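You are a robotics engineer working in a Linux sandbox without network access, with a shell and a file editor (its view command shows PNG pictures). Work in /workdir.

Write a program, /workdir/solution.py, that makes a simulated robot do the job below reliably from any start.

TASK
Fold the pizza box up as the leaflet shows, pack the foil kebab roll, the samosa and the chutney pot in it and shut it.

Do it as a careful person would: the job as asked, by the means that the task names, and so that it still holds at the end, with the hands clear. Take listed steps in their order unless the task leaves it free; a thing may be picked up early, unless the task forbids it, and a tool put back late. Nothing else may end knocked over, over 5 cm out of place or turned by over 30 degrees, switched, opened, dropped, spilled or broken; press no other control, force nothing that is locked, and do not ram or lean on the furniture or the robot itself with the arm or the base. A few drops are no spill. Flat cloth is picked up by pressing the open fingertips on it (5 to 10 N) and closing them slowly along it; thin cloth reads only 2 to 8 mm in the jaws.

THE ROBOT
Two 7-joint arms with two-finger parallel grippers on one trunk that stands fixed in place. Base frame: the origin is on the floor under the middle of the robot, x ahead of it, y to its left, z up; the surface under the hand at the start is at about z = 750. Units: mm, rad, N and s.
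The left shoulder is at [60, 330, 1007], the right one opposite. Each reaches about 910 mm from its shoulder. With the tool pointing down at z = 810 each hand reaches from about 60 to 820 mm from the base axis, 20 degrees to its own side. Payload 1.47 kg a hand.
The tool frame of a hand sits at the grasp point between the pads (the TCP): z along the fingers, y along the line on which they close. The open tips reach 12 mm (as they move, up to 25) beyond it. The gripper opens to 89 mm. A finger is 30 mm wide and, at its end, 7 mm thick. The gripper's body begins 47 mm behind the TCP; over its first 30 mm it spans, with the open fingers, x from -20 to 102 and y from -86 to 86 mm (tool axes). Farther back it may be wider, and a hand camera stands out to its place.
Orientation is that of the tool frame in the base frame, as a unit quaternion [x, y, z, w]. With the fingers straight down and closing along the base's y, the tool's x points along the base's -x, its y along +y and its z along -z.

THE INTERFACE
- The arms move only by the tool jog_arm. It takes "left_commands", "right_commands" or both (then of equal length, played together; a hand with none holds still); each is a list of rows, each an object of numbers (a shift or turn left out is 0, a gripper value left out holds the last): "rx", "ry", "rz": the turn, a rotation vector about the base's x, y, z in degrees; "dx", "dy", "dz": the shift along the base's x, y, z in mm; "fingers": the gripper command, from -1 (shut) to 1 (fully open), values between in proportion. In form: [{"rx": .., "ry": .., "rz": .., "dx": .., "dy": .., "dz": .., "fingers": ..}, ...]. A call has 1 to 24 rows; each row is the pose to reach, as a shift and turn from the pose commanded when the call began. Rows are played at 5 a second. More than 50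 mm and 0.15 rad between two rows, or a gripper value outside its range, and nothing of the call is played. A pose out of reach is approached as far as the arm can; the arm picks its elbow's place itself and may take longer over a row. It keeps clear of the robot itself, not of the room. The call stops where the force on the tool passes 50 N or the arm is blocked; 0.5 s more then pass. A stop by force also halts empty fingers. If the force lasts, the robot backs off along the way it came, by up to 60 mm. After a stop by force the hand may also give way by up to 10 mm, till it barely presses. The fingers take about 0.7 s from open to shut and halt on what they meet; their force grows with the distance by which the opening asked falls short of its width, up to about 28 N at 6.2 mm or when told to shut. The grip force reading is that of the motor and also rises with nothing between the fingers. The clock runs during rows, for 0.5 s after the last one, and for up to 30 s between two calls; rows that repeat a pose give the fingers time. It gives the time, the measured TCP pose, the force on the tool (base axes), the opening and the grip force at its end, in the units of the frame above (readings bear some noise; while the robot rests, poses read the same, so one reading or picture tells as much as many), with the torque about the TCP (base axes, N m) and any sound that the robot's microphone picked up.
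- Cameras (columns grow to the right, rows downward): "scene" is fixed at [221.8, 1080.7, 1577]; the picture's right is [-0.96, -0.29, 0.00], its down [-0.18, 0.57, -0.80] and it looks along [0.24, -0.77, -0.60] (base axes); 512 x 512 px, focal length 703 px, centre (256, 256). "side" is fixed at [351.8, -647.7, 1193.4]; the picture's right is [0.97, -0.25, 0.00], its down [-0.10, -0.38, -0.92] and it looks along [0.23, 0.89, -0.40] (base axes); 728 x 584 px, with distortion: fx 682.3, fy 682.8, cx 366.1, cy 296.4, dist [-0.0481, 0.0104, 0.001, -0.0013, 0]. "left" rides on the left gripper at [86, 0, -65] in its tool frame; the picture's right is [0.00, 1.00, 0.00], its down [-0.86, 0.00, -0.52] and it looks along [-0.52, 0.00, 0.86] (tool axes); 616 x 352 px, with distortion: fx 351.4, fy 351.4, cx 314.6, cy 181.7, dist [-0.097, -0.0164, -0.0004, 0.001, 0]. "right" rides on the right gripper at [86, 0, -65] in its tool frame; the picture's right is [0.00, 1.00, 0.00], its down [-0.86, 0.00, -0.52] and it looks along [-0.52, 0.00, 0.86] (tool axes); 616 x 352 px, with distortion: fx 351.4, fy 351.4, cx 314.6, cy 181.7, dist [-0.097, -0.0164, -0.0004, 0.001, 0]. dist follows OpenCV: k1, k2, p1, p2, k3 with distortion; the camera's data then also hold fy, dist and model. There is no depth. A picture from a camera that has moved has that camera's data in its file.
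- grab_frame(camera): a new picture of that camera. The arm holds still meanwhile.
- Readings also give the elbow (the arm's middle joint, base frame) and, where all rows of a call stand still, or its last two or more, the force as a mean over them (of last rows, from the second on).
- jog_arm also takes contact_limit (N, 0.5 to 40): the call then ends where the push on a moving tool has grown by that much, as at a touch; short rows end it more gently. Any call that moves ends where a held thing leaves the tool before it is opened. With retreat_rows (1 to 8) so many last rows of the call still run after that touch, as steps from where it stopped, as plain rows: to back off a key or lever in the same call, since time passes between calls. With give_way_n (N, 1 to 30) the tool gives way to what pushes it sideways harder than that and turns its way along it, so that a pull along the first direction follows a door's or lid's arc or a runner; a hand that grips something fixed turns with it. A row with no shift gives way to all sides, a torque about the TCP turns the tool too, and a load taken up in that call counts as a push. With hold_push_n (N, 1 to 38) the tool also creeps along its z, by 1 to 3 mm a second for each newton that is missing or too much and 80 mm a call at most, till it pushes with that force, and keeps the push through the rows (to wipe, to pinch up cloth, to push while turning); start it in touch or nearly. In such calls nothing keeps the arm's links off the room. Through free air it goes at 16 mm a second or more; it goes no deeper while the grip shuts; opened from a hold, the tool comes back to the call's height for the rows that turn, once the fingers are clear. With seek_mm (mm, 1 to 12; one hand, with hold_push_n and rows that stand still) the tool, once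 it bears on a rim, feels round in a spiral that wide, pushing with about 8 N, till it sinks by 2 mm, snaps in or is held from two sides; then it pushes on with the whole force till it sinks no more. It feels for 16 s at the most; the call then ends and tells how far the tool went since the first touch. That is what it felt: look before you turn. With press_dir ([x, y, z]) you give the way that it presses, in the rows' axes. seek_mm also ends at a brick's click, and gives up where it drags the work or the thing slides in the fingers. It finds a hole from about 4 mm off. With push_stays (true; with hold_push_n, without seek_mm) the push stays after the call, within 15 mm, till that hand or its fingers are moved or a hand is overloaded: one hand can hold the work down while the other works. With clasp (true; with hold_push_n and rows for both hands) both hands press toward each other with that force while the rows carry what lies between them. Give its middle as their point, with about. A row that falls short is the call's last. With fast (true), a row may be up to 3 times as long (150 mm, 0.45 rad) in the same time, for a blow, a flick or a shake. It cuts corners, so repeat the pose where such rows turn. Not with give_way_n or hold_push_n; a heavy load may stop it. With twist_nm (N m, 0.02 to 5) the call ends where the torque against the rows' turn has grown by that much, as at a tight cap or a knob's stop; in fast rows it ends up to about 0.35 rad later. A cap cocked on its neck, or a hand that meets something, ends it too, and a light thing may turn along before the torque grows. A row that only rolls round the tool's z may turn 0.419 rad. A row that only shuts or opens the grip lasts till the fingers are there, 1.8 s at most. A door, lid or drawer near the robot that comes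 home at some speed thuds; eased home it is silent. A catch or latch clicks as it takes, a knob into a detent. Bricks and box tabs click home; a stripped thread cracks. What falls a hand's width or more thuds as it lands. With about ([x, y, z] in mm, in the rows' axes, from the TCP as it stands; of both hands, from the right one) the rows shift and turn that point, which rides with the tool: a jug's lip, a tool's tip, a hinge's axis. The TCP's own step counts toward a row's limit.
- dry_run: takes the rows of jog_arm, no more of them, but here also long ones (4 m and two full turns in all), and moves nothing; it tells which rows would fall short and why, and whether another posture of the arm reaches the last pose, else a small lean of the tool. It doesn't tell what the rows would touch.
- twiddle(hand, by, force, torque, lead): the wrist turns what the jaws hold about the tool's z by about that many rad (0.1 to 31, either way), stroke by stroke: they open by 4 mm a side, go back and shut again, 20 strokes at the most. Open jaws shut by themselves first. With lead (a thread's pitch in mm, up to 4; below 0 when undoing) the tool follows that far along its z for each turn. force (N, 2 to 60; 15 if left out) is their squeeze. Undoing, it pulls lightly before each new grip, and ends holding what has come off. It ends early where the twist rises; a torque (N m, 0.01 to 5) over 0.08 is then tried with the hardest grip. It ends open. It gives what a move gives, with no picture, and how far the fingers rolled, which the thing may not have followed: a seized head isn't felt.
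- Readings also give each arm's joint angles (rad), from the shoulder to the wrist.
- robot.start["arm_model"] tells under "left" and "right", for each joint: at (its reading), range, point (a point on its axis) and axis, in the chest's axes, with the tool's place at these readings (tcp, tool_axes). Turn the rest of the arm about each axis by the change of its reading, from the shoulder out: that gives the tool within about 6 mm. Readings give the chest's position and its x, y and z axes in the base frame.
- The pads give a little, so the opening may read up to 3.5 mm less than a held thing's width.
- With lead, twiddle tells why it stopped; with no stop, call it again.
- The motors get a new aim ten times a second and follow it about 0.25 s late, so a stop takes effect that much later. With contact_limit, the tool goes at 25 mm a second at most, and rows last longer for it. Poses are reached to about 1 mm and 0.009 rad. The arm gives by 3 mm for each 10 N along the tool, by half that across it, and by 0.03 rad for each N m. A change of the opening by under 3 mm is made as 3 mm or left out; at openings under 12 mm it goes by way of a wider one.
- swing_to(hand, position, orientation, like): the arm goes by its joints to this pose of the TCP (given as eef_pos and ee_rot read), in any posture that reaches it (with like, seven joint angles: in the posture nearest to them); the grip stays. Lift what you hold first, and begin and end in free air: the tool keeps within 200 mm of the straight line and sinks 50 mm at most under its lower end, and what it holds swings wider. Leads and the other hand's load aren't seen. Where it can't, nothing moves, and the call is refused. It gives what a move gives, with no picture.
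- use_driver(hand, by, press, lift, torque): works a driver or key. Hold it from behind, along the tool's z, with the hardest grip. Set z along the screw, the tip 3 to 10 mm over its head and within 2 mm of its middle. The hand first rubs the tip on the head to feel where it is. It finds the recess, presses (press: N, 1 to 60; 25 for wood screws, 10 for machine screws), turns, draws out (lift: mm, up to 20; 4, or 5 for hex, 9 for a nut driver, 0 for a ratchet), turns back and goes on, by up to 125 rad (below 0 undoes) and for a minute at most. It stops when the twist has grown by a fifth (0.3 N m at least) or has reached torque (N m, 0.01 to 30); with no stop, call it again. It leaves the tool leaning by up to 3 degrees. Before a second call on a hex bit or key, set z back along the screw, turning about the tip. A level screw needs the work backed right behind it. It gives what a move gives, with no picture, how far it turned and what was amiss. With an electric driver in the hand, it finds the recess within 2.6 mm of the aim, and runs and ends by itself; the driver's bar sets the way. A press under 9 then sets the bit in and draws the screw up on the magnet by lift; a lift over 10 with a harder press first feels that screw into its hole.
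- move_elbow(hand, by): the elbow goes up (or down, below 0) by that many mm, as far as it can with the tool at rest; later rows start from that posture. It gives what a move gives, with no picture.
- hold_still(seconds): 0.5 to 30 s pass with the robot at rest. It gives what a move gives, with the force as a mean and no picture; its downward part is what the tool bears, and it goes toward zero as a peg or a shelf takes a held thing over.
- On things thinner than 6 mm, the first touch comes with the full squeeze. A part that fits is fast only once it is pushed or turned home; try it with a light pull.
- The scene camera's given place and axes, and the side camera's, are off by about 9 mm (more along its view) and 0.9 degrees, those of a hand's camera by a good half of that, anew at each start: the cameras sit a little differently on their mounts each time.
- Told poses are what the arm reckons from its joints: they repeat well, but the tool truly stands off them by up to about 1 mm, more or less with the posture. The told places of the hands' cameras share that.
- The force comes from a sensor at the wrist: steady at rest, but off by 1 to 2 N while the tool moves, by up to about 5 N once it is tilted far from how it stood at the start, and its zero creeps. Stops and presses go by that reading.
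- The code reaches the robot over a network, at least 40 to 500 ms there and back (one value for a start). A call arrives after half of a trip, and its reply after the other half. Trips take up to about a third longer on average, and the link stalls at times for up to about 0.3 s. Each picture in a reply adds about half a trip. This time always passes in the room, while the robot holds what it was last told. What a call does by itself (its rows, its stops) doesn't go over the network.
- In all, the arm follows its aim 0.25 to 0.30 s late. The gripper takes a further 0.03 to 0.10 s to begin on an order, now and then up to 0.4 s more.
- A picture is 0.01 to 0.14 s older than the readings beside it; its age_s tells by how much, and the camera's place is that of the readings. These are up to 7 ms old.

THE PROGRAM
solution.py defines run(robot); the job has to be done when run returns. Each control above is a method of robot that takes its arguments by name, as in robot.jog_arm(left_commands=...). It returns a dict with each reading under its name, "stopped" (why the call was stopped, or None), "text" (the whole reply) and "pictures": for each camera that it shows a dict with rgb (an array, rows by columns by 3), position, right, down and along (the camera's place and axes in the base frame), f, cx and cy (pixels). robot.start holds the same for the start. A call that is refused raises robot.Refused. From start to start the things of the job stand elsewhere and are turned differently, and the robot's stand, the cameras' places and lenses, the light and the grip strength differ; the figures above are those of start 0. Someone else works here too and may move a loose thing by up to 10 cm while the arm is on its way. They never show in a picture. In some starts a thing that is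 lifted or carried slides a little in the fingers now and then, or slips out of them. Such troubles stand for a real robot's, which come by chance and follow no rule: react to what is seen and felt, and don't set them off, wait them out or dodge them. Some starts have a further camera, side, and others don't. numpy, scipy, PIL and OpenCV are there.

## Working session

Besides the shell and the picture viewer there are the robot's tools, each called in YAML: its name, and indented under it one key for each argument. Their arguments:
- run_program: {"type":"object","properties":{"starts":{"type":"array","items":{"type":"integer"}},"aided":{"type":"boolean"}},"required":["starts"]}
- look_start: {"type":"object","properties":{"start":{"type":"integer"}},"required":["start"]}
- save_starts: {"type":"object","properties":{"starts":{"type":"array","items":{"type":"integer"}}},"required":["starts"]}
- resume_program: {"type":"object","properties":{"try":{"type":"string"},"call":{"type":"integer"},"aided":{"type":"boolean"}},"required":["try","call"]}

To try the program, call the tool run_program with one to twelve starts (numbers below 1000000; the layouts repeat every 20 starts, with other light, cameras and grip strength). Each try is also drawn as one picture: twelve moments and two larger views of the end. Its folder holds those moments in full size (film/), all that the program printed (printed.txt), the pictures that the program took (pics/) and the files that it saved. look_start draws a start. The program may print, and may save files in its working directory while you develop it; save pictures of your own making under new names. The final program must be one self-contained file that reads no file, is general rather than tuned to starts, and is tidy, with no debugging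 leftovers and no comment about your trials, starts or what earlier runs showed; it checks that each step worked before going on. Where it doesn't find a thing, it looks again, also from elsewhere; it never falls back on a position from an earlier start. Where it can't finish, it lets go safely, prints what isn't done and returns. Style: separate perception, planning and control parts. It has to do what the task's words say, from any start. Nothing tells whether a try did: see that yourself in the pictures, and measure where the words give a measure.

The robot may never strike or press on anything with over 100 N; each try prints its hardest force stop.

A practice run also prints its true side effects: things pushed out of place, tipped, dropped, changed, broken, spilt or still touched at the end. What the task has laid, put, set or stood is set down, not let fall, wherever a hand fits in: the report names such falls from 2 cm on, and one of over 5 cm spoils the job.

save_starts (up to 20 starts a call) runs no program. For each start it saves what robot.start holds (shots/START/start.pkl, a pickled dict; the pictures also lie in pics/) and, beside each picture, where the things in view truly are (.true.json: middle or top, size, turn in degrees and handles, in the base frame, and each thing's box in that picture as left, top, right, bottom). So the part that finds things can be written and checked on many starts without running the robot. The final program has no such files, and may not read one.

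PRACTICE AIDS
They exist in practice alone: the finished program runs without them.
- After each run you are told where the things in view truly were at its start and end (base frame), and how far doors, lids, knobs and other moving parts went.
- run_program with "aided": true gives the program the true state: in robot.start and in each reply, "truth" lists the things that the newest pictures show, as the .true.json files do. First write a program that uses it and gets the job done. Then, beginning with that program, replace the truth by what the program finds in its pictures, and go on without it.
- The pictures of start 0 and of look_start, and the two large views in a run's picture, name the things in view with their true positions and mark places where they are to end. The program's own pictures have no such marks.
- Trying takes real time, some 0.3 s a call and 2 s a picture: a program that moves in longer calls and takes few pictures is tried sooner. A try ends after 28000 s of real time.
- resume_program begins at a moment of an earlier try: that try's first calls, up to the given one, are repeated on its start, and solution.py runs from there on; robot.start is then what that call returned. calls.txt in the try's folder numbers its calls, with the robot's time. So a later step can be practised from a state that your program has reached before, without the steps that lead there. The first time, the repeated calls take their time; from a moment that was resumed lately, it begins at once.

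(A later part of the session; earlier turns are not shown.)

```bash
cd /workdir && cat src/50_control.py src/52_watch.py
```

```text
# ======================================================================================
# Control
# ======================================================================================

class Rig:
    """The two arms: their readings, their commanded poses and the plain moves."""

    MOST_ROWS, MOST_TURN = 24, 0.13
    CLEAR = TABLE + 190
    PARKING = {"left": vec(330, 330, 1080), "right": vec(330, -270, 1080)}

    def __init__(self, robot):
        self.robot = robot
        self.reading = robot.start
        self.arms = {hand: Arm(hand, robot.start) for hand in HANDS}
        self.aim = {hand: self.pose(hand) for hand in HANDS}
        self.pressing = {}
        self.clicks = 0
        self.laden = False

    def pose(self, hand):
        return vec(*self.reading[f"{hand}_eef_pos"]), Rotation.from_quat(self.reading[f"{hand}_ee_rot"]).as_matrix()

    def force(self, hand):
        return vec(*self.reading[f"{hand}_ft_force"])

    def gap(self, hand):
        return self.reading[f"{hand}_finger_gap"]

    def squeeze(self, hand):
        return self.reading[f"{hand}_gripper_force"]

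    def joints(self, hand):
        return vec(*self.reading[f"{hand}_joint angles"])

    def outward(self, hand):
        """The level way from the shoulder. As the joints give, a push down skids this way, and the reverse."""
        return unit((self.aim[hand][0] - self.arms[hand].shoulder) * [1, 1, 0])

    def call(self, control, **arguments):
        try:
            return getattr(self.robot, control)(**arguments)
        except self.robot.Refused as refusal:
            raise OutOfReach(f"{control} was refused: {refusal}") from None

    def act(self, control, **arguments):
        self.reading = self.call(control, **arguments)
        self.clicks += self.reading["text"].count("click")

    def wait(self, seconds):
        self.act("hold_still", seconds=seconds)

    def picture(self, hand):
        return self.call("grab_frame", camera=hand)["pictures"][hand]

    def play(self, rows, gap=None, **options):
        """Play {hand: [pose, ...]}, one pose a row."""
        done, total = 0, len(next(iter(rows.values())))
        while done < total:
            part = {hand: poses[done:done + self.MOST_ROWS] for hand, poses in rows.items()}
            commands = {f"{hand}_commands": [self.row(hand, pose, gap) for pose in poses]
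                        for hand, poses in part.items()}
            self.act("jog_arm", **commands, **options)
            stopped, short = self.reading["stopped"], "out of reach" in self.reading["text"]
            for hand, poses in part.items():
                self.aim[hand] = self.pose(hand) if stopped or short else poses[-1]
                if short and norm(self.pose(hand)[0] - poses[-1][0]) > 10:
                    raise OutOfReach(f"the {hand} hand fell short of its aim")
            if not stopped:
                done += self.MOST_ROWS
            elif "left the tool" in stopped and not self.laden:
                hand, poses = next(iter(part.items()))
                done += int(np.argmin([norm(pose[0] - self.aim[hand][0]) for pose in poses]))
            else:
                self.pressing.clear()
                self.aim = {hand: self.pose(hand) for hand in HANDS}
                raise (Slip if "left the tool" in stopped else OutOfReach if "blocked" in stopped else Setback)(stopped)

    def row(self, hand, pose, gap):
        position, axes = self.aim[hand]
        values = np.r_[pose[0] - position, np.degrees(turn_between(axes, pose[1]))]
        row = dict(zip(("dx", "dy", "dz", "rx", "ry", "rz"), map(float, values)))
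        if gap is not None:
            row["fingers"] = float(np.clip(2 * gap / OPEN - 1, -1, 1))
        return row

    def move_both(self, paths, step=40, gap=None, **options):
        """Go straight from pose to pose along {hand: [pose, ...]}, at most step mm a row."""
        rows = {hand: [] for hand in paths}
        last = {hand: self.aim[hand] for hand in paths}
        for stage in zip(*paths.values()):
            legs = {hand: (pose[0] - last[hand][0], turn_between(last[hand][1], pose[1]))
                    for hand, pose in zip(paths, stage)}
            count = int(max(max(norm(shift) / step, norm(spin) / self.MOST_TURN) for shift, spin in legs.values())) + 1
            for hand, (shift, spin) in legs.items():
                position, axes = last[hand]
                rows[hand] += [(position + shift * k, Rotation.from_rotvec(spin * k).as_matrix() @ axes)
                               for k in np.arange(1, count + 1) / count]
                last[hand] = rows[hand][-1]
        self.play(rows, gap, **options)

    def move(self, hand, *poses, step=40, gap=None, **options):
        self.move_both({hand: poses}, step, gap, **options)

    def lower(self, hand, pose):
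        """Come down on a pose ever more slowly, and stop at any touch over the last stretch."""
        position, axes = pose
        top, near, close = ((position + UP * min(self.aim[hand][0][2] - position[2], height), axes)
                            for height in (np.inf, 90, 32))
        self.move(hand, top, near)
        self.move(hand, close, step=15, contact_limit=7)
        self.move(hand, pose, step=2.5, contact_limit=6)

    def shift(self, hand, by, step=40, gap=None):
        position, axes = self.aim[hand]
        self.move(hand, (position + by, axes), step=step, gap=gap)

    def set_gap(self, hand, gap):
        self.play({hand: [self.aim[hand]]}, gap)

    def grip_card(self, hand):
        self.set_gap(hand, 0)
        if not 1.2 < self.gap(hand) < 6:
            raise Setback("the card is not in the fingers")

    def let_go(self, hand):
        """Unless the jaws are shut on nothing, open them until they are well clear of what they hold."""
        touching = self.gap(hand) > 1.2
        while touching and self.gap(hand) < OPEN - 4:
            before, touching = self.gap(hand), self.squeeze(hand) > 1
            self.set_gap(hand, before + 14)
            touching = touching and self.gap(hand) > before + 5

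    def rise(self, hand, height, gap=None):
        if self.aim[hand][0][2] < height - 1:
            self.shift(hand, UP * (height - self.aim[hand][0][2]), gap=gap)

    def swing(self, hand, pose):
        """Go by the joints to a pose, arriving in a posture with room to work."""
        joints = self.arms[hand].posture(*pose)
        if joints is None:
            raise OutOfReach(f"the {hand} hand cannot reach {pose[0].round()}")
        self.act("swing_to", hand=hand, position=pose[0].tolist(), like=joints.tolist(),
                 orientation=Rotation.from_matrix(pose[1]).as_quat().tolist())
        self.aim[hand] = self.pose(hand)
        if self.reading["stopped"]:
            raise Setback(self.reading["stopped"])

    def park(self, hand):
        if norm(self.aim[hand][0] - self.PARKING[hand]) > 20:
            self.rise(hand, self.CLEAR)
            self.swing(hand, (self.PARKING[hand], pointing_down(90 * SIDE[hand])))

    def bring(self, poses):
        """Bring the given hands to their poses in free air, and park a hand that has none."""
        for hand in HANDS:
            self.rise(hand, self.CLEAR)
        if max(map(self.gap, HANDS)) > 1:
            self.play({hand: [self.aim[hand]] for hand in HANDS}, 0)
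        for hand in HANDS:
            if hand not in poses or len(poses) > 1:
                self.park(hand)
        for hand, pose in poses.items():
            self.swing(hand, pose)

    def pin(self, hand, force, brace):
        """Press down with the fingertips and keep pressing while the other hand works."""
        push, outward = brace - UP, self.outward(hand)
        aside = np.cross(UP, outward) * SIDE[hand]
        # The arm is softer along its reach than across it: the way to press is not that of the push.
        way = unit(-UP + outward * (0.72 * push @ outward - 0.45) + aside * (1.6 * push @ aside - 0.08))
        try:
            self.play({hand: [self.aim[hand]] * 10}, hold_push_n=float(min(38, force * push @ way)),
                      push_stays=True, press_dir=way.tolist())
        except OutOfReach:
            if force < 30:
                raise
            return self.pin(hand, 0.88 * force, brace)      # stretched far out, the arm gives too much
        self.pressing[hand] = way

    def unpin(self, hand):
        way = self.pressing.pop(hand, None)
        if way is not None:
            position, axes = self.aim[hand]
            self.move(hand, (position - way * 34, axes), (position - way * 34 + UP * 14, axes), step=7.5)
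            self.aim[hand] = self.pose(hand)



class Watch:
    """What is known of the box, the foods and the table, and the looks that keep it up to date."""

    # For the left and the right hand: the TCP's x, y and z, the heading and the lean.
    LOOKOUTS = (((310, 230, 1120, 160, 0), (310, -190, 1120, -160, 0)),
                ((640, 200, 1090, 0, -25), (640, -110, 1090, 0, -25)),
                ((520, 330, 1090, 90, 0), (520, -230, 1090, -90, 0)))
    FOOD_AREA = (300, -420), (900, 520)
    SURE, LIKE = 0.62, 0.3     # the least share of outline on edges, and the least score of a food

    def __init__(self, rig):
        self.rig = rig
        self.cameras = {}
        self.box = Box()
        self.loose = []         # the creases whose angles are read from the pictures
        self.foods = {}
        self.table = None

    def shot(self, hand, picture=None):
        other = OTHER[hand]
        arm = self.rig.arms[other].spheres(self.rig.joints(other))
        return hand, picture or self.rig.picture(hand), self.rig.gap(hand), arm

    def view(self, hand, picture, gap, other_arm):
        return View(picture, self.cameras[hand], gap, other_arm)

    def views(self, *hands):
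        return [self.view(*self.shot(hand)) for hand in hands]

    def look_round(self):
        shots = []
        for hand in HANDS:
            self.rig.rise(hand, self.rig.CLEAR)
        self.rig.play({hand: [self.rig.aim[hand]] for hand in HANDS}, 0)
        for pair in self.LOOKOUTS:
            for hand, (*position, heading, lean) in zip(HANDS, pair):
                self.rig.swing(hand, (vec(*position), pointing_down(heading, lean)))
            shots += [self.shot(hand) for hand in HANDS]
        return shots

    def survey(self):
        """Find the flat blank, trim the cameras on it, and chart the foods and the table."""
        shots = [self.shot(hand) for hand in HANDS] + self.look_round()
        self.cameras = {hand: Camera(white_of([shot[1] for shot in shots if shot[0] == hand])) for hand in HANDS}
        views = [self.view(*shot) for shot in shots]
        self.box, sureness = fit_box(views, search_box(views, Box()), calibrate=True, spans=(16, 12, 8, 5, 3, 3))
        if sureness < 0.75:
            raise Setback("the blank was not found")
        self.chart(views)

    def chart(self, views):
        found = [find_food(kind, views, *self.FOOD_AREA, 2.5) for kind in KINDS]
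        self.foods.update({food.kind.name: food for food in found if food.score > self.LIKE})
        self.table = Table(views, self.box, [food for food in self.foods.values() if not food.lies_in(self.box)])

    def find_again(self):
        """Look from all round for the box and the foods."""
        views = [self.view(*shot) for shot in self.look_round()]
        self.follow(views, doubt=self.loose)
        self.chart(views)

    def follow(self, views, doubt=()):
        """Fit the box to new views, reading afresh the creases in doubt; gives how far it has moved."""
        box, sureness = fit_box(views, self.box, self.loose)
        if sureness < self.SURE:
            other = fit_box(views, search_box(views, self.box), self.loose)
            box, sureness = max((box, sureness), other, key=lambda fit: sum(view.match(fit[0]) for view in views))
        if doubt:
            for name in doubt:
                box = box.folded({name: read_fold(views, box, name)})
            box, sureness = fit_box(views, box, self.loose)
        if sureness < self.SURE - 0.15:
            raise Setback("the box was not made out")
        moved, self.box = box.apart(self.box), box
        return moved

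    def expect(self, folds):
        self.box = self.box.folded(folds)
        self.loose += [name for name in folds if name not in self.loose]

    def lock(self, folds):
        self.box = self.box.folded(folds)
        self.loose = [name for name in self.loose if name not in folds]

    def spot_food(self, kind, views, near, radius):
        """The food, if the views show it within the radius of a point."""
        food = find_food(kind, views, near[:2] - radius, near[:2] + radius, 1.5, self.table)
        if food.score < self.LIKE:
            return None
        self.foods[kind.name] = food
        return food
```

```bash
cd /workdir && cat src/35_table.py; cat dev_tail.py; cat build.py
```

```text
def median_of(layers):
    """The median over charts of several views, in which NaN stands for unseen."""
    return np.ma.median(np.ma.masked_invalid(layers), axis=0).filled(0)


def ramp(values, low, high):
    return np.clip((values - low) / (high - low), 0, 1)


def detail(image, fine, coarse):
    return cv2.GaussianBlur(image, (0, 0), fine) - cv2.GaussianBlur(image, (0, 0), coarse)


class Table:
    """Where the table ends toward the robot, and where things stand on it."""

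    def __init__(self, views, box, foods):
        self.chart = chart = Chart((150, -600), (950, 800), 2.5)
        clear = [view.seen * (cv2.dilate(view.silhouette(box), np.ones((13, 13))) == 0) for view in views]
        unseen = np.where([chart.of(view, mask) > 0.99 for view, mask in zip(views, clear)], 0, np.nan)

        def layers(images):
            return np.array([chart.of(view, np.float32(image)) for view, image in zip(views, images)]) + unseen

        warm, green = (median_of(layers([view.colour[..., k] for view in views])) for k in (0, 1))
        tint = cv2.GaussianBlur(np.hypot(warm, green), (0, 0), 1)
        self.edge = self.near_edge(np.where(np.isnan(unseen).all(0), 0, np.where(tint < 0.05, 1, -1)))
        # What stands up from the table lies elsewhere on its plane in each view; its veins do not.
        patterns = layers([detail(view.light, 1, 4) for view in views])
        parallax = cv2.GaussianBlur(median_of(np.abs(patterns - median_of(patterns))), (0, 0), 2.5)
        taken = ((tint > 0.22) | (parallax > 0.016)) & (chart.xy[..., 0] > self.edge + 20)
        taken = ndimage.binary_opening(taken, iterations=2)
        for food in foods:
            taken &= np.linalg.norm(chart.xy[..., None, :] - food.spine()[:, :2], axis=-1).min(-1) > 55
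        patches = ndimage.label(taken)[0]
        taken &= np.bincount(patches.ravel())[patches] * chart.cell ** 2 > 250
        self.to_clutter = np.float32(ndimage.distance_transform_edt(~taken) * chart.cell)
        for food in foods:
            taken |= inside(food.outline(), chart.xy)
        self.to_things = np.float32(ndimage.distance_transform_edt(~taken) * chart.cell)

    def near_edge(self, bare):
        """The x at which bare table sets in."""
        share = bare.sum(1) / np.maximum(np.abs(bare).sum(1), 40)
        rise = ndimage.correlate1d(share, np.r_[-np.ones(10), np.ones(10)], mode="nearest")
        return float(self.chart.xy[rise[:len(rise) // 2].argmax(), 0, 0])


def foil_look(chart, view, height):
    """Foil is grey and crinkled: unlike at an edge, its shade changes in every direction."""
    def blur(image, width):
        return cv2.GaussianBlur(image, (0, 0), width / chart.cell)

    clear = blur(chart.of(view, view.seen, height), 2) > 0.98
    x, y = np.gradient(blur(chart.of(view, view.light, height), 1.2), chart.cell) * clear
    xx, xy, yy = blur(x * x, 4), blur(x * y, 4), blur(y * y, 4)
    least, most = (np.sqrt(np.maximum((xx + yy) / 2 + sign * np.hypot((xx - yy) / 2, xy), 1e-9)) for sign in (-1, 1))
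    tint = np.linalg.norm(blur(chart.of(view, view.colour, height), 2), axis=2)
    crinkled = ramp(least, 0.004, 0.016) * ramp(least / ndimage.maximum_filter(least, int(50 / chart.cell)), 0.1, 0.4)
    return crinkled * ramp(least / most, 0.2, 0.4) * ramp(tint, 0.26, 0.16)


def pastry_look(chart, view, height):
    warm, green = chart.of(view, view.colour, height).transpose(2, 0, 1)
    return ramp(warm, 0.66, 0.84) * ramp(green, 0.1, 0.2)


def pot_look(chart, view, height):
    warm, green = chart.of(view, view.colour, height).transpose(2, 0, 1)
    return ramp(green - 0.5 * np.abs(warm), 0.06, 0.13) * ramp(warm, -0.15, -0.05)


def rounded(corners, radius):
    """The outline of a polygon grown by a radius."""
    rim = np.array([corner + radius * vec(cos(a), sin(a), 0) for corner in corners for a in range(0, 360, 15)])
    return rim[cv2.convexHull(np.float32(rim[:, :2]), returnPoints=False)[:, 0]]


@dataclass
class Kind:
    """A sort of food. It is gripped along its own y, where it has the given width."""
    name: str
    outline: np.ndarray
    width: float
    period: float       # the turn after which it looks the same
    grip_step: float    # the turn between two ways to grip it
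    look: object
    look_height: float
    holds: tuple        # the openings at which the jaws may hold it, the gentlest first
    berth: tuple        # its place in the box

    @property
    def wide(self):
        """The opening with which the jaws come down on it."""
        return self.width + 22

    @property
    def grip(self):
        return self.holds[0]


FOOD_HEIGHT = 29.0
KINDS = (
    Kind("foil kebab roll", rounded(block((-44, 44), (-9, 9), [0]), 9), width=36, period=180, grip_step=180,
         look=foil_look, look_height=24, holds=(30.5,), berth=(38, 20)),
    Kind("samosa", rounded([(-22, -12.7, 0), (22, -12.7, 0), (0, 25.4, 0)], 5.5), width=49, period=120, grip_step=60,
         look=pastry_look, look_height=14, holds=(45.8, 42.7), berth=(-35, 45)),
    Kind("chutney pot", rounded([(0, 0, 0)], 25.5), width=51, period=15, grip_step=30,
         look=pot_look, look_height=26, holds=(46,), berth=(-35, -25)),
)


@dataclass
class Food:
    kind: Kind
    centre: np.ndarray
    yaw: float
    score: float = 1.0

    def outline(self):
        return self.centre + self.kind.outline @ turn(UP, self.yaw).T

    def cloud(self):
        rim = along_outline(self.outline(), 6)[0]
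        return np.vstack([rim, (rim + self.centre) / 2]) + UP * FOOD_HEIGHT

    def spine(self):
        half = max(0, np.ptp(self.kind.outline[:, 0]) - self.kind.width) / 2
        return self.centre + np.outer([-half, 0, half], turn(UP, self.yaw)[:, 0])

    def lies_in(self, box):
        """Whether it is inside the box, and leaves the lid's wings and flap room to enter."""
        x, y, _ = box.local(self.outline()).T
        return np.abs(x).max() < 81 and -70 < y.min() and y.max() < 92


def find_food(kind, views, low, high, cell, table=None):
    """The place between two corners that looks most like the food, with bare surroundings.

    Of several views, three have to agree for a full score. A table's clutter is left out.
    """
    margin = 76
    chart = Chart(np.subtract(low, margin), np.add(high, margin), cell)
    seen = [chart.of(view, cv2.erode(view.seen, np.ones((5, 5))), kind.look_height) for view in views]
    look = sum(kind.look(chart, view, kind.look_height) * mask for view, mask in zip(views, seen))
    look = np.float32(look / np.maximum(sum(seen), min(len(views), 3)))
    if table:
        look *= table.chart.read(table.to_clutter, chart.xy) > 0
    reach = int(margin / cell) - 1
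    best = Food(kind, vec(0, 0, TABLE), 0, -1)
    for yaw in np.arange(0, kind.period, 15 if kind.period <= 15 else 1.5 * cell):
        body = np.zeros((2 * reach + 1,) * 2, np.uint8)
        corners = (kind.outline @ turn(UP, yaw).T)[:, 1::-1] / cell + reach
        cv2.fillConvexPoly(body, np.int32(np.round(corners * 8)), 1, shift=3)
        away = ndimage.distance_transform_edt(body == 0) * cell
        ring = (away > 2) & (away < 14)
        score = cv2.matchTemplate(look, np.float32(body / body.sum() - ring / ring.sum()), cv2.TM_CCORR)
        if score.max() > best.score:
            row, column = np.unravel_index(score.argmax(), score.shape)
            best = Food(kind, vec(*chart.xy[row + reach, column + reach], TABLE), float(yaw), float(score.max()))
    return best



# ---- development tail: logging against the truth ----
import pickle, time, traceback, zlib, base64
np.set_printoptions(precision=1, suppress=True, linewidth=200)
DEV = dict(calls=0, truth={}, shots=[], step='', log=open('log.txt', 'w'))
SHORT = {'left side': 'ls', 'right side': 'rs', 'left front ear': 'lfe', 'right front ear': 'rfe', 'left back ear': 'lbe', 'right back ear': 'rbe',
         'front wall': 'fw', 'wall top': 'wt', 'inner wall': 'iw', 'back wall': 'bw', 'lid': 'l', 'flap': 'lf', 'left wing': 'llw', 'right wing': 'rlw'}
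def tname(n): return 'pizza box ' + {'flap': 'lid flap', 'left wing': 'left lid wing', 'right wing': 'right lid wing'}.get(n, n)
def log(*a): print(*a, file=DEV['log'], flush=True)
def tfolds(): return {n: DEV['truth'][tname(n)].get('now') for n in SHORT if tname(n) in DEV['truth']}
def tstate():
    b = DEV['truth'].get('pizza box', {})
    return f"[{b.get('centre')} {b.get('yaw')} " + ' '.join(f"{SHORT[n]}={v:.0f}" for n, v in tfolds().items() if v is not None and abs(v) > .5) + ']'
_call = Rig.call
def call(self, control, **a):
    DEV['calls'] += 1
    try: r = _call(self, control, **a)
    except Setback as e:
        log('  #', DEV['calls'], 'REFUSED', str(e)[:200]); raise
    t = r.get('truth')
    if t: DEV['truth'].update({x['name']: x for x in (t['things'] if isinstance(t, dict) else t)})
    if control not in ('grab_frame', 'dry_run'):
        hs = [h for h in HANDS if h + '_commands' in a or a.get('hand') == h]
        held = [f"({h[0]} F{vec(*r[h+'_ft_force'])})" for h in self.pressing if h not in hs]
        extra = [l for l in r['text'].split('\n') if not l.startswith(('left_', 'right_', 'chest', 't:', 'left joints', 'right joints', 'stops so far'))]
        log('  #', DEV['calls'], round(r['t'], 1), control[:4], *[f"{h[0]} {vec(*r[h+'_eef_pos'])} F{vec(*r[h+'_ft_force'])} g{r[h+'_finger_gap']}/{r[h+'_gripper_force']}" for h in hs], *held, tstate(), *[e[:150] for e in extra])
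    return r
Rig.call = call
_shot = Watch.shot
def shot(self, hand, picture=None):
    s = _shot(self, hand, picture); pic = {**s[1], 'rgb': cv2.imencode('.webp', s[1]['rgb'], [cv2.IMWRITE_WEBP_QUALITY, 101])[1]}
    DEV['shots'].append(dict(n=DEV['calls'], step=DEV['step'], shot=(s[0], pic, *s[2:]), box=(self.box.x, self.box.y, self.box.yaw, dict(self.box.folds)), loose=list(self.loose), truth=dict(DEV['truth'])))
    return s
Watch.shot = shot
_fit = fit_box
def fit_box(views, box, *a, **k):
    b, q = _fit(views, box, *a, **k); t = DEV['truth'].get('pizza box'); tf = tfolds()
    err = f"err {b.x-t['centre'][0]:.1f} {b.y-t['centre'][1]:.1f} {b.yaw-t['yaw']:.1f}" if t else f'{b.x:.1f} {b.y:.1f} {b.yaw:.1f}'
    log(f"FIT {len(DEV['shots'])-1} q={q:.2f} {err}", *[f"{SHORT[n]}={b.fold(n):.0f}/{tf.get(n)}" for n in (a[0] if a else ())])
    return b, q
_food = find_food
def find_food(kind, views, *a):
    f = _food(kind, views, *a); t = DEV['truth'].get(kind.name)
    log(f"FOOD {len(DEV['shots'])-1} {kind.name} s={f.score:.2f} {f.centre[:2]} {f.yaw:.0f}", t and (t['centre'], t['yaw'], t['tilt']))
    if t and OPT.get('true_food'):
        yaw = t['yaw'] + 90 * (kind.name == 'samosa')
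        return Food(kind, vec(*t['centre'][:2], TABLE) - (kind.name == 'samosa') * 6.3 * turn(UP, yaw)[:, 1], yaw)
    return f
def state(job):
    w = job.watch; t = w.table
    return dict(cams={h: (c.white, c.offset) for h, c in w.cameras.items()}, box=(w.box.x, w.box.y, w.box.yaw, w.box.folds), loose=w.loose,
                foods={n: (f.centre, f.yaw) for n, f in w.foods.items()}, aim=job.rig.aim,
                table=t and (t.edge, np.uint8(t.to_clutter == 0), np.uint8(t.to_things == 0)), arm=DEV['arm'], calls=DEV['calls'])
def restore(job, s):
    w = job.watch; K = {k.name: k for k in KINDS}
    w.cameras = {h: Camera(*c) for h, c in s['cams'].items()}; w.box = Box(*s['box']); w.loose = s['loose']
    w.foods = {n: Food(K[n], *f) for n, f in s['foods'].items()}; job.rig.aim = s['aim']
    t = w.table = Table.__new__(Table); t.chart = Chart((150, -600), (950, 800), 2.5); t.edge = s['table'][0]; DEV['calls'] = s['calls']
    t.to_clutter, t.to_things = (np.float32(ndimage.distance_transform_edt(m == 0) * 2.5) for m in s['table'][1:])
_attempt = Job.attempt
def attempt(self, title, step):
    DEV['step'] = title; DEV.setdefault('states', {})[title] = pickle.dumps(state(self))
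    log('STEP', title, 'call', DEV['calls'], 'cpu', round(time.process_time()))
    def logged():
        try: step()
        except Setback as e:
            log('SETBACK', e, 'line', [f.lineno for f in traceback.extract_tb(e.__traceback__)], [f.name for f in traceback.extract_tb(e.__traceback__)]); raise
    ok = _attempt(self, title, logged); log('DONE' if ok else 'FAILED', title, tstate()); return ok
Job.attempt = attempt
def run(robot):
    s = OPT.get('state') and pickle.loads(zlib.decompress(base64.b64decode(OPT['state'])))
    if s: robot.start.update(s['arm'])
    DEV['arm'] = {k: robot.start[k] for k in ('arm_model', 'chest position')}
    job = Job(robot); Job.TRIES = OPT.get('tries', Job.TRIES); steps = job.steps()
    if s: restore(job, s)
    job.steps = lambda: [steps[i] for i in OPT.get('steps', range(len(steps)))]
    if OPT.get('nosettle'): job.settle_box = lambda stage: None
    try: (experiment if OPT.get('exp') else Job.carry_out)(job)
    finally: pickle.dump(dict(shots=DEV['shots'], states=DEV.get('states'), cams=state(job)['cams']), open('dev.pkl', 'wb'))
if OPT.get('drop'):
    _along = FoodHandler.carry_along; DROPPED = set()
    def carry_along(self, grips, height):
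        name = self.kind.name
        if name in DROPPED or len(grips) < 3: return _along(self, grips, height)
        DROPPED.add(name); rng = np.random.default_rng(int(abs(self.rig.reading['t'] * 1000)))
        back = rng.uniform(0, 150); way = grips[1].point - grips[2].point
        at = replace(grips[2], point=grips[2].point + unit(way) * back)
        _along(self, [grips[0], grips[1], at] if back < norm(way) else [grips[0], at], height)
        log('DROPPING', name, round(back)); self.rig.laden = False; self.rig.set_gap(self.hand, self.kind.width + 10); self.rig.wait(1)
        raise Setback('test drop')
    FoodHandler.carry_along = carry_along
"""build.py final | build.py [key=value ...]  (steps=range(..), tries=, true_food=1, resume=RUN:stepindex)"""
import glob,sys,pickle,zlib,base64
src=''.join(open(f).read() for f in sorted(glob.glob('/workdir/src/*.py')))
if sys.argv[1:]!=['final']:
    opt={}
    for a in sys.argv[1:]:
        k,v=a.split('=',1)
        if k=='resume':
            r,i=v.split(':'); st=pickle.load(open(glob.glob(f'/workdir/runs/{r}*/dev.pkl')[0],'rb'))['states']
            t=[k for k in st if i in k][0]; opt['state']=base64.b64encode(zlib.compress(st[t])).decode(); print(t,'call',pickle.loads(st[t])['calls'])
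        else:
            opt[k]=eval(v); opt[k]=list(opt[k]) if isinstance(opt[k],range) else opt[k]
    src+=f'\nOPT = {opt!r}\n'+open('/workdir/dev_tail.py').read()
    if opt.get('exp'): src+=open(f"/workdir/{opt['exp']}.py").read()
compile(src,'solution.py','exec'); open('/workdir/solution.py','w').write(src); print(src.count('\n'),'lines')
```

```bash
cd /workdir && cat mkx.py; ls runs | tail -22
```

```text
import sys
open('solution.py','w').write('''
import numpy as np
from scipy.spatial.transform import Rotation
def run(robot):
    PLAN=%s; hand='right'; rng=np.random.default_rng(%s); PRE=%s
    R=Rotation.from_quat(robot.start[hand+'_ee_rot']).as_matrix(); y=R[:,1]*[1,1,0]; x=R[:,0]*[1,1,0]; off=0
    if PRE:
        for rows in PRE: r=robot.jog_arm(**{hand+'_commands':rows})
        print(r[hand+'_eef_pos'],r[hand+'_ft_force'])
    def go(g,d=0):
        rows=[dict(dx=float(y[0]*d),dy=float(y[1]*d),fingers=2*a/88.8-1) for a in np.atleast_1d(g)]
        if len(rows)>1:
            for i,row in enumerate(rows): row['dz']=0.3*(i+1)
        if g is steps[0]: rows[0]['dz']=-0.3*sum(np.size(s) for s in steps[1:] if np.size(s)>1)*(len(G)>0)
        return robot.jog_arm(**{hand+'_commands':rows})
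    low=0
    for steps,n in PLAN:
        out=[]; G=[]
        for i in range(n):
            new=rng.uniform(-1,1); r=go(steps[0],new-off); off=new; t=''
            for g in steps[1:]:
                t0=r['t']; r=go(g); t+='!' if r['stopped'] else ''
            dt=r['t']-t0; a=r[hand+'_finger_gap'],r[hand+'_gripper_force']; r=robot.hold_still(seconds=0.5)
            g,f=r[hand+'_finger_gap'],r[hand+'_gripper_force']; G.append((*a,g,f,dt))
            weak=f<0.6*(34.0-g)
            if t or a[1]>6 or f>6 or weak or i<4: out.append(f"{i}:{t}{a[0]}/{a[1]}({dt:.1f})>{g}/{f}")
            low=low+1 if weak else 0
            if low>2: break
        print(steps,len(G),np.percentile(G,[5,25,50,75,95],axis=0).T.round(1).tolist(),' '.join(out[:4]+['..']+out[4:][-14:]),len(out))
        if low>2: break
    go(50)
'''%(sys.argv[1],sys.argv[2] if len(sys.argv)>2 else 0,sys.argv[3] if len(sys.argv)>3 else None))
078_start54
078_start56
078_start58
079_start56
080_start56
081_start56
082_start56
083_start56
084_start56
085_start56
086_start56
087_start1
088_start56
089_start56
090_start44
091_start44
092_start44
093_start44
094_start44
095_start44
096_start44
097_start44
```

```bash
cd /workdir && python3 mkx.py '[((41,31.6),200)]' 3; cat runs/09[0-7]_start44/printed.txt | cut -c1-700
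```

```text
Traceback (most recent call last):
  File "solution.py", line 2165, in run
    try: (experiment if OPT.get('exp') else Job.carry_out)(job)
         ~~~~~~~~~~~~~~~~~~~~~~~~~~~~~~~~~~~~~~~~~~~~~~~~~^^^^^
  File "solution.py", line 2191, in experiment
    rig = job.rig; goto_roll(job); print('calls', DEV['calls'])
                   ~~~~~~~~~^^^^^
  File "solution.py", line 2188, in goto_roll
    rig.move('right', take.pose(58, back=5), step=6, contact_limit=4); rig.move('right', take.pose(30.5, lift), gap=41)
    ~~~~~~~~^^^^^^^^^^^^^^^^^^^^^^^^^^^^^^^^^^^^^^^^^^^^^^^^^^^^^^^^^
  File "solution.py", line 1213, in move
    self.move_both({hand: poses}, step, gap, **options)
    ~~~~~~~~~~~~~~^^^^^^^^^^^^^^^^^^^^^^^^^^^^^^^^^^^^^
  File "solution.py", line 1210, in move_both
    self.play(rows, gap, **options)
    ~~~~~~~~~^^^^^^^^^^^^^^^^^^^^^^
  File "solution.py", line 1187, in play
    raise (Slip if "left the tool" in stopped else OutOfReach if "blocked" in stopped else Setback)(stopped)
<run_path>.Setback: stopped in row 8 (right hand): the force on the tool changed by as much as was asked; the commanded pose now lies on the row's line, as far along as the tool got
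calls 13
{'stopped': 'None', 'text': 'every row is in reach', 'every row is in reach': '', 'pictures': '{}'}
{'stopped': 'None', 'text': 'taken', 'taken': '', 'pictures': "{'right': {'position': array([695.4, -33.3, 850.9]), 'right'"} taken dict_keys(['position', 'right', 'down', 'along', 'f', 'cx', 'cy', 'fy', 'dist', 'model', 'age_s'])
21.2 ]
chest position: [0.0, 0.0, 1007.0]
chest axes: [[1.0, 0.0, 0.0], [0.0, 1.0, 0.0], [0.0, 0.0, 1.0]]
22.2 ]
chest position: [0.0, 0.0, 1007.0]
chest axes: [[1.0, 0.0, 0.0], [0.0, 1.0, 0.0], [0.0, 0.0, 1.0]]
23.1 ]
chest position: [0.0, 0.0, 1007.0]
chest axes: [[1.0, 0.0, 0.0], [0.0, 1.0, 0.0], [0.0, 0.0, 1.0]]
24.2 ]
chest position: [0.0, 0.0, 1007.0]
chest axes: [[1.0, 0.0, 0.0], [0.0, 1.0, 0.0], [0.0, 0.0, 1.0]]
88.8 28.4/0.1(1.3)>29.6/1.5 29.2/1.8(1.4)>29.2/1.8 30.8/0.4(1.4)>30.8/0.9 30.8/1.0(1.6)>30.8/0.6 30.8/0.9(1.3)>30.8/1.2 29.6/1.8(1.4)>29.6/1.8
82 30.4/1.6(1.4)>30.4/1.1 30.4/1.7(1.3)>30.4/0.8 30.8/1.5(0.8)>30.8/1.0 30.4/5.0(0.8)>28.8/2.7 30.8/1.2(0.8)>30.8/0.9 30.8/1.6(1.0)>30.8/0.6
75 30.4/0.6(1.4)>30.4/1.3 26.8/13.8(1.1)>31.2/2.0 30.4/1.1(1.4)>30.4/0.6 30.4/0.9(1.3)>30.4/0.8 28.8/2.3(1.4)>28.4/1.7 30.8/0.5(1.3)>30.8/0.7
68 29.2/2.0(1.4)>29.2/1.4 30.4/1.3(0.9)>30.4/0.9 30.4/0.7(1.4)>30.8/0.7 30.0/1.3(1.4)>30.0/1.0 30.4/1.1(1.3)>30.4/0.6 30.4/0.4(1.4)>30.4/0.5
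61 28.8/1.7(1.4)>28.8/1.2 30.0/3.7(0.8)>29.2/1.6 30.4/0.7(1.3)>30.4/1.2 30.8/0.5(0.8)>30.8/0.7 29.6/2.7(0.8)>29.2/1.6 30.4/0.8(0.8)>30.4/0.3
54 31.2/1.0(1.3)>30.8/0.5 29.6/1.3(1.3)>29.6/1.3 30.4/5.3(0.8)>28.8/1.6 29.2/1.7(1.3)>29.2/0.8 30.8/0.8(0.8)>30.4/1.2 29.6/2.8(0.8)>28.8/1.5
47 29.6/2.1(0.8)>29.6/1.0 30.8/1.0(0.8)>30.8/0.3 28.8/1.9(1.4)>28.8/1.5 30.0/1.3(0.8)>29.6/1.1 30.8/0.9(1.4)>31.2/0.6 31.2/0.7(0.8)>31.2/0.6
41 30.4/0.6(0.8)>30.4/0.4 30.8/0.3(1.3)>30.8/0.9 30.0/1.5(1.4)>30.0/0.8 29.6/1.9(0.8)>29.6/1.0 30.4/0.5(1.3)>30.4/0.3 31.2/2.3(1.4)>31.2/2.0
(41, 30.5) 8 [[28.8, 30.2, 31.0, 31.6, 31.6], [0.6, 1.2, 3.0, 3.7, 14.6]] 4:28.4/20.2(1.0) 5:30.8/0.4(1.0) 6:29.6/0.9(1.2) 7:!31.2/1.3(1.5) 4
(41, (28, 31.5)) 10 [[27.8, 30.4, 32.0, 32.0, 32.0], [0.6, 0.8, 0.9, 3.8, 8.6], [30.0, 31.6, 32.0, 32.0, 32.0], [0.6, 0.8, 1.3, 1.5, 4.9], [1.2, 1.4, 1.7, 1.9, 2.0]] 0:30.0/4.5(1.3)>30.0/5.0 1:30.0/5.5(1.2)>30.0/4.7 2:26.0/11.2(1.9)>31.6/1.5 3:32.0/0.8(1.7)>32.0/1.3 .. 4:32.0/0.9(1.4)>32.0/0.9 5:32.0/0.7(1.7)>32.0/0.4 7:32.0/1.7(2.0)>32.0/0.8 8:31.6/0.6(1.4)>31.6/1.3 9:32.0/0.9(1.8)>32.0/0.8 9
(41, 35.3, 30.5) 8 [[28.5, 29.4, 30.4, 31.2, 31.5], [1.1, 1.8, 2.6, 3.8, 5.1], [28.8, 29.4, 30.4, 31.2, 31.5], [0.5, 1.7, 2.3, 3.2, 5.0], [1.0, 1.0, 1.0, 1.1, 1.3]] 0:!31.6/2.6(1.1)>31.6/2.7 1:30.0/5.2(1.0)>30.0/5.2 2:!31.2/3.4(1.0)>31.2/2.5 3:29.6/4.9(1.1)>29.6/4.6 .. 4:!31.2/1.8(1.4)>31.2/1.8 5:28.4/2.5(1.0)>28.8/2.1 6:30.8/0.8(1.0)>30.8/0.0 7:28.8/1.6(1.0)>28.8/1.3 8
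(46, 29) 3 [[28.1, 28.6, 29.2, 29.8, 30.3], [0.8, 1.2, 1.7, 1.8, 2.0], [28.1, 28.6, 29.2, 29.6, 29.9], [0.4, 1.0, 1.7, 1.8, 1.8], [1.6, 1.7, 1.8, 1.8, 1.8]] 0:28.0/2.0(1.8)>28.0/1.8 1:29.2/0.7(1.6)>29.2/0.3 2:!30.4/1.7(1.8)>30.0/1.7 .. 3
```

resume_program:
  try: "091_start44"
  call: 13
  aided: true

```text
start 44: the program ran to its end; ended at 35 s after 13 calls; force stops 0; side effects: none; picture: runs/098_start44/film.png
truly, at the start (base frame, mm): pizza box middle [477.0, 23.0, 751.0], turned 11.0 degrees; foil kebab roll middle [693.0, 51.0, 764.0], turned -76.0 degrees; pizza box inside top [477.0, 25.0, 753.0], turned 11.0 degrees; samosa middle [680.0, 164.0, 764.0], turned 103.0 degrees; chutney pot middle [665.0, -167.0, 764.0], turned 25.0 degrees; toothpick holder middle [379.0, -261.0, 764.0], turned -46.0 degrees; pizza box left front ear middle [384.0, -119.0, 751.0], turned to -0.0 degrees (shut 90.0, open 0.0); pizza box inner wall middle [511.0, -156.0, 751.0], turned to -0.0 degrees (shut 90.0, open 0.0); pizza box wall top middle [506.0, -127.0, 751.0], turned to -0.0 degrees (shut 90.0, open 0.0); holder cap middle [354.0, -284.0, 764.0], turned -49.0 degrees; pizza box front wall middle [500.0, -98.0, 751.0], turned to -0.0 degrees (shut 90.0, open 0.0); pizza box back wall middle [455.0, 144.0, 751.0], turned to 0.0 degrees (shut 90.0, open 0.0); pizza box lid middle [433.0, 260.0, 751.0], turned to 0.0 degrees (shut 90.0, open 0.0); pizza box left lid wing middle [326.0, 244.0, 751.0], turned to 0.0 degrees (shut 90.0, open 0.0); pizza box left back ear middle [339.0, 122.0, 751.0], turned to 0.0 degrees (shut 90.0, open 0.0); peach saucer middle [545.0, -295.0, 761.0], turned -90.0 degrees
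truly, at the end (base frame, mm): pizza box middle [477.0, 23.0, 751.0], turned 11.0 degrees; foil kebab roll middle [695.0, 52.0, 764.0], turned -76.0 degrees; pizza box inside top [477.0, 25.0, 753.0], turned 11.0 degrees; samosa middle [680.0, 164.0, 764.0], turned 103.0 degrees; chutney pot middle [665.0, -167.0, 764.0], turned 25.0 degrees; pizza box right side middle [594.0, 45.0, 751.0], turned to -0.0 degrees (shut 90.0, open 0.0); pizza box right front ear middle [616.0, -75.0, 751.0], turned to -0.0 degrees (shut 90.0, open 0.0); pizza box right back ear middle [571.0, 165.0, 751.0], turned to 0.0 degrees (shut 90.0, open 0.0); box leaflet middle [839.0, -35.0, 878.0], turned -90.0 degrees; bread crumb middle [710.0, 250.0, 752.0], turned -90.0 degrees; bread crumb middle [717.0, 261.0, 752.0], turned 10.0 degrees; pizza box front wall middle [500.0, -98.0, 751.0], turned to -0.0 degrees (shut 90.0, open 0.0); pizza box back wall middle [455.0, 144.0, 751.0], turned to 0.0 degrees (shut 90.0, open 0.0); pizza box wall top middle [506.0, -127.0, 751.0], turned to -0.0 degrees (shut 90.0, open 0.0); pizza box inner wall middle [511.0, -156.0, 751.0], turned to -0.0 degrees (shut 90.0, open 0.0); pizza box right lid wing middle [538.0, 284.0, 751.0], turned to 0.0 degrees (shut 90.0, open 0.0)
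truly, parts that move: pizza box left front ear turns from 90 (shut) to 0 (open) degrees: -0 at the start, -0 to -0 on the way, -0 at the end; pizza box inner wall turns from 90 (shut) to 0 (open) degrees: -0 at the start, -0 to -0 on the way, -0 at the end; pizza box wall top turns from 90 (shut) to 0 (open) degrees: -0 at the start, -0 to -0 on the way, -0 at the end; pizza box front wall turns from 90 (shut) to 0 (open) degrees: -0 at the start, -0 to -0 on the way, -0 at the end; pizza box back wall turns from 90 (shut) to 0 (open) degrees: 0 at the start, 0 to 0 on the way, 0 at the end; pizza box lid turns from 90 (shut) to 0 (open) degrees: 0 at the start, 0 to 0 on the way, 0 at the end; pizza box left lid wing turns from 90 (shut) to 0 (open) degrees: 0 at the start, 0 to 0 on the way, 0 at the end; pizza box left back ear turns from 90 (shut) to 0 (open) degrees: 0 at the start, 0 to 0 on the way, 0 at the end
(41, 31.6) 4 [[30.5, 30.7, 31.4, 32.0, 32.0], [0.9, 1.1, 1.4, 1.8, 2.5], [30.8, 30.8, 31.4, 32.0, 32.0], [0.9, 1.0, 1.2, 1.8, 2.3], [1.2, 1.3, 1.4, 1.5, 1.5]] 0:32.0/2.7(1.3)>32.0/2.5 1:!30.4/1.5(1.5)>30.8/1.5 2:32.0/0.9(1.2)>32.0/0.9 3:!30.8/1.2(1.5)>30.8/1.0 .. 4
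```

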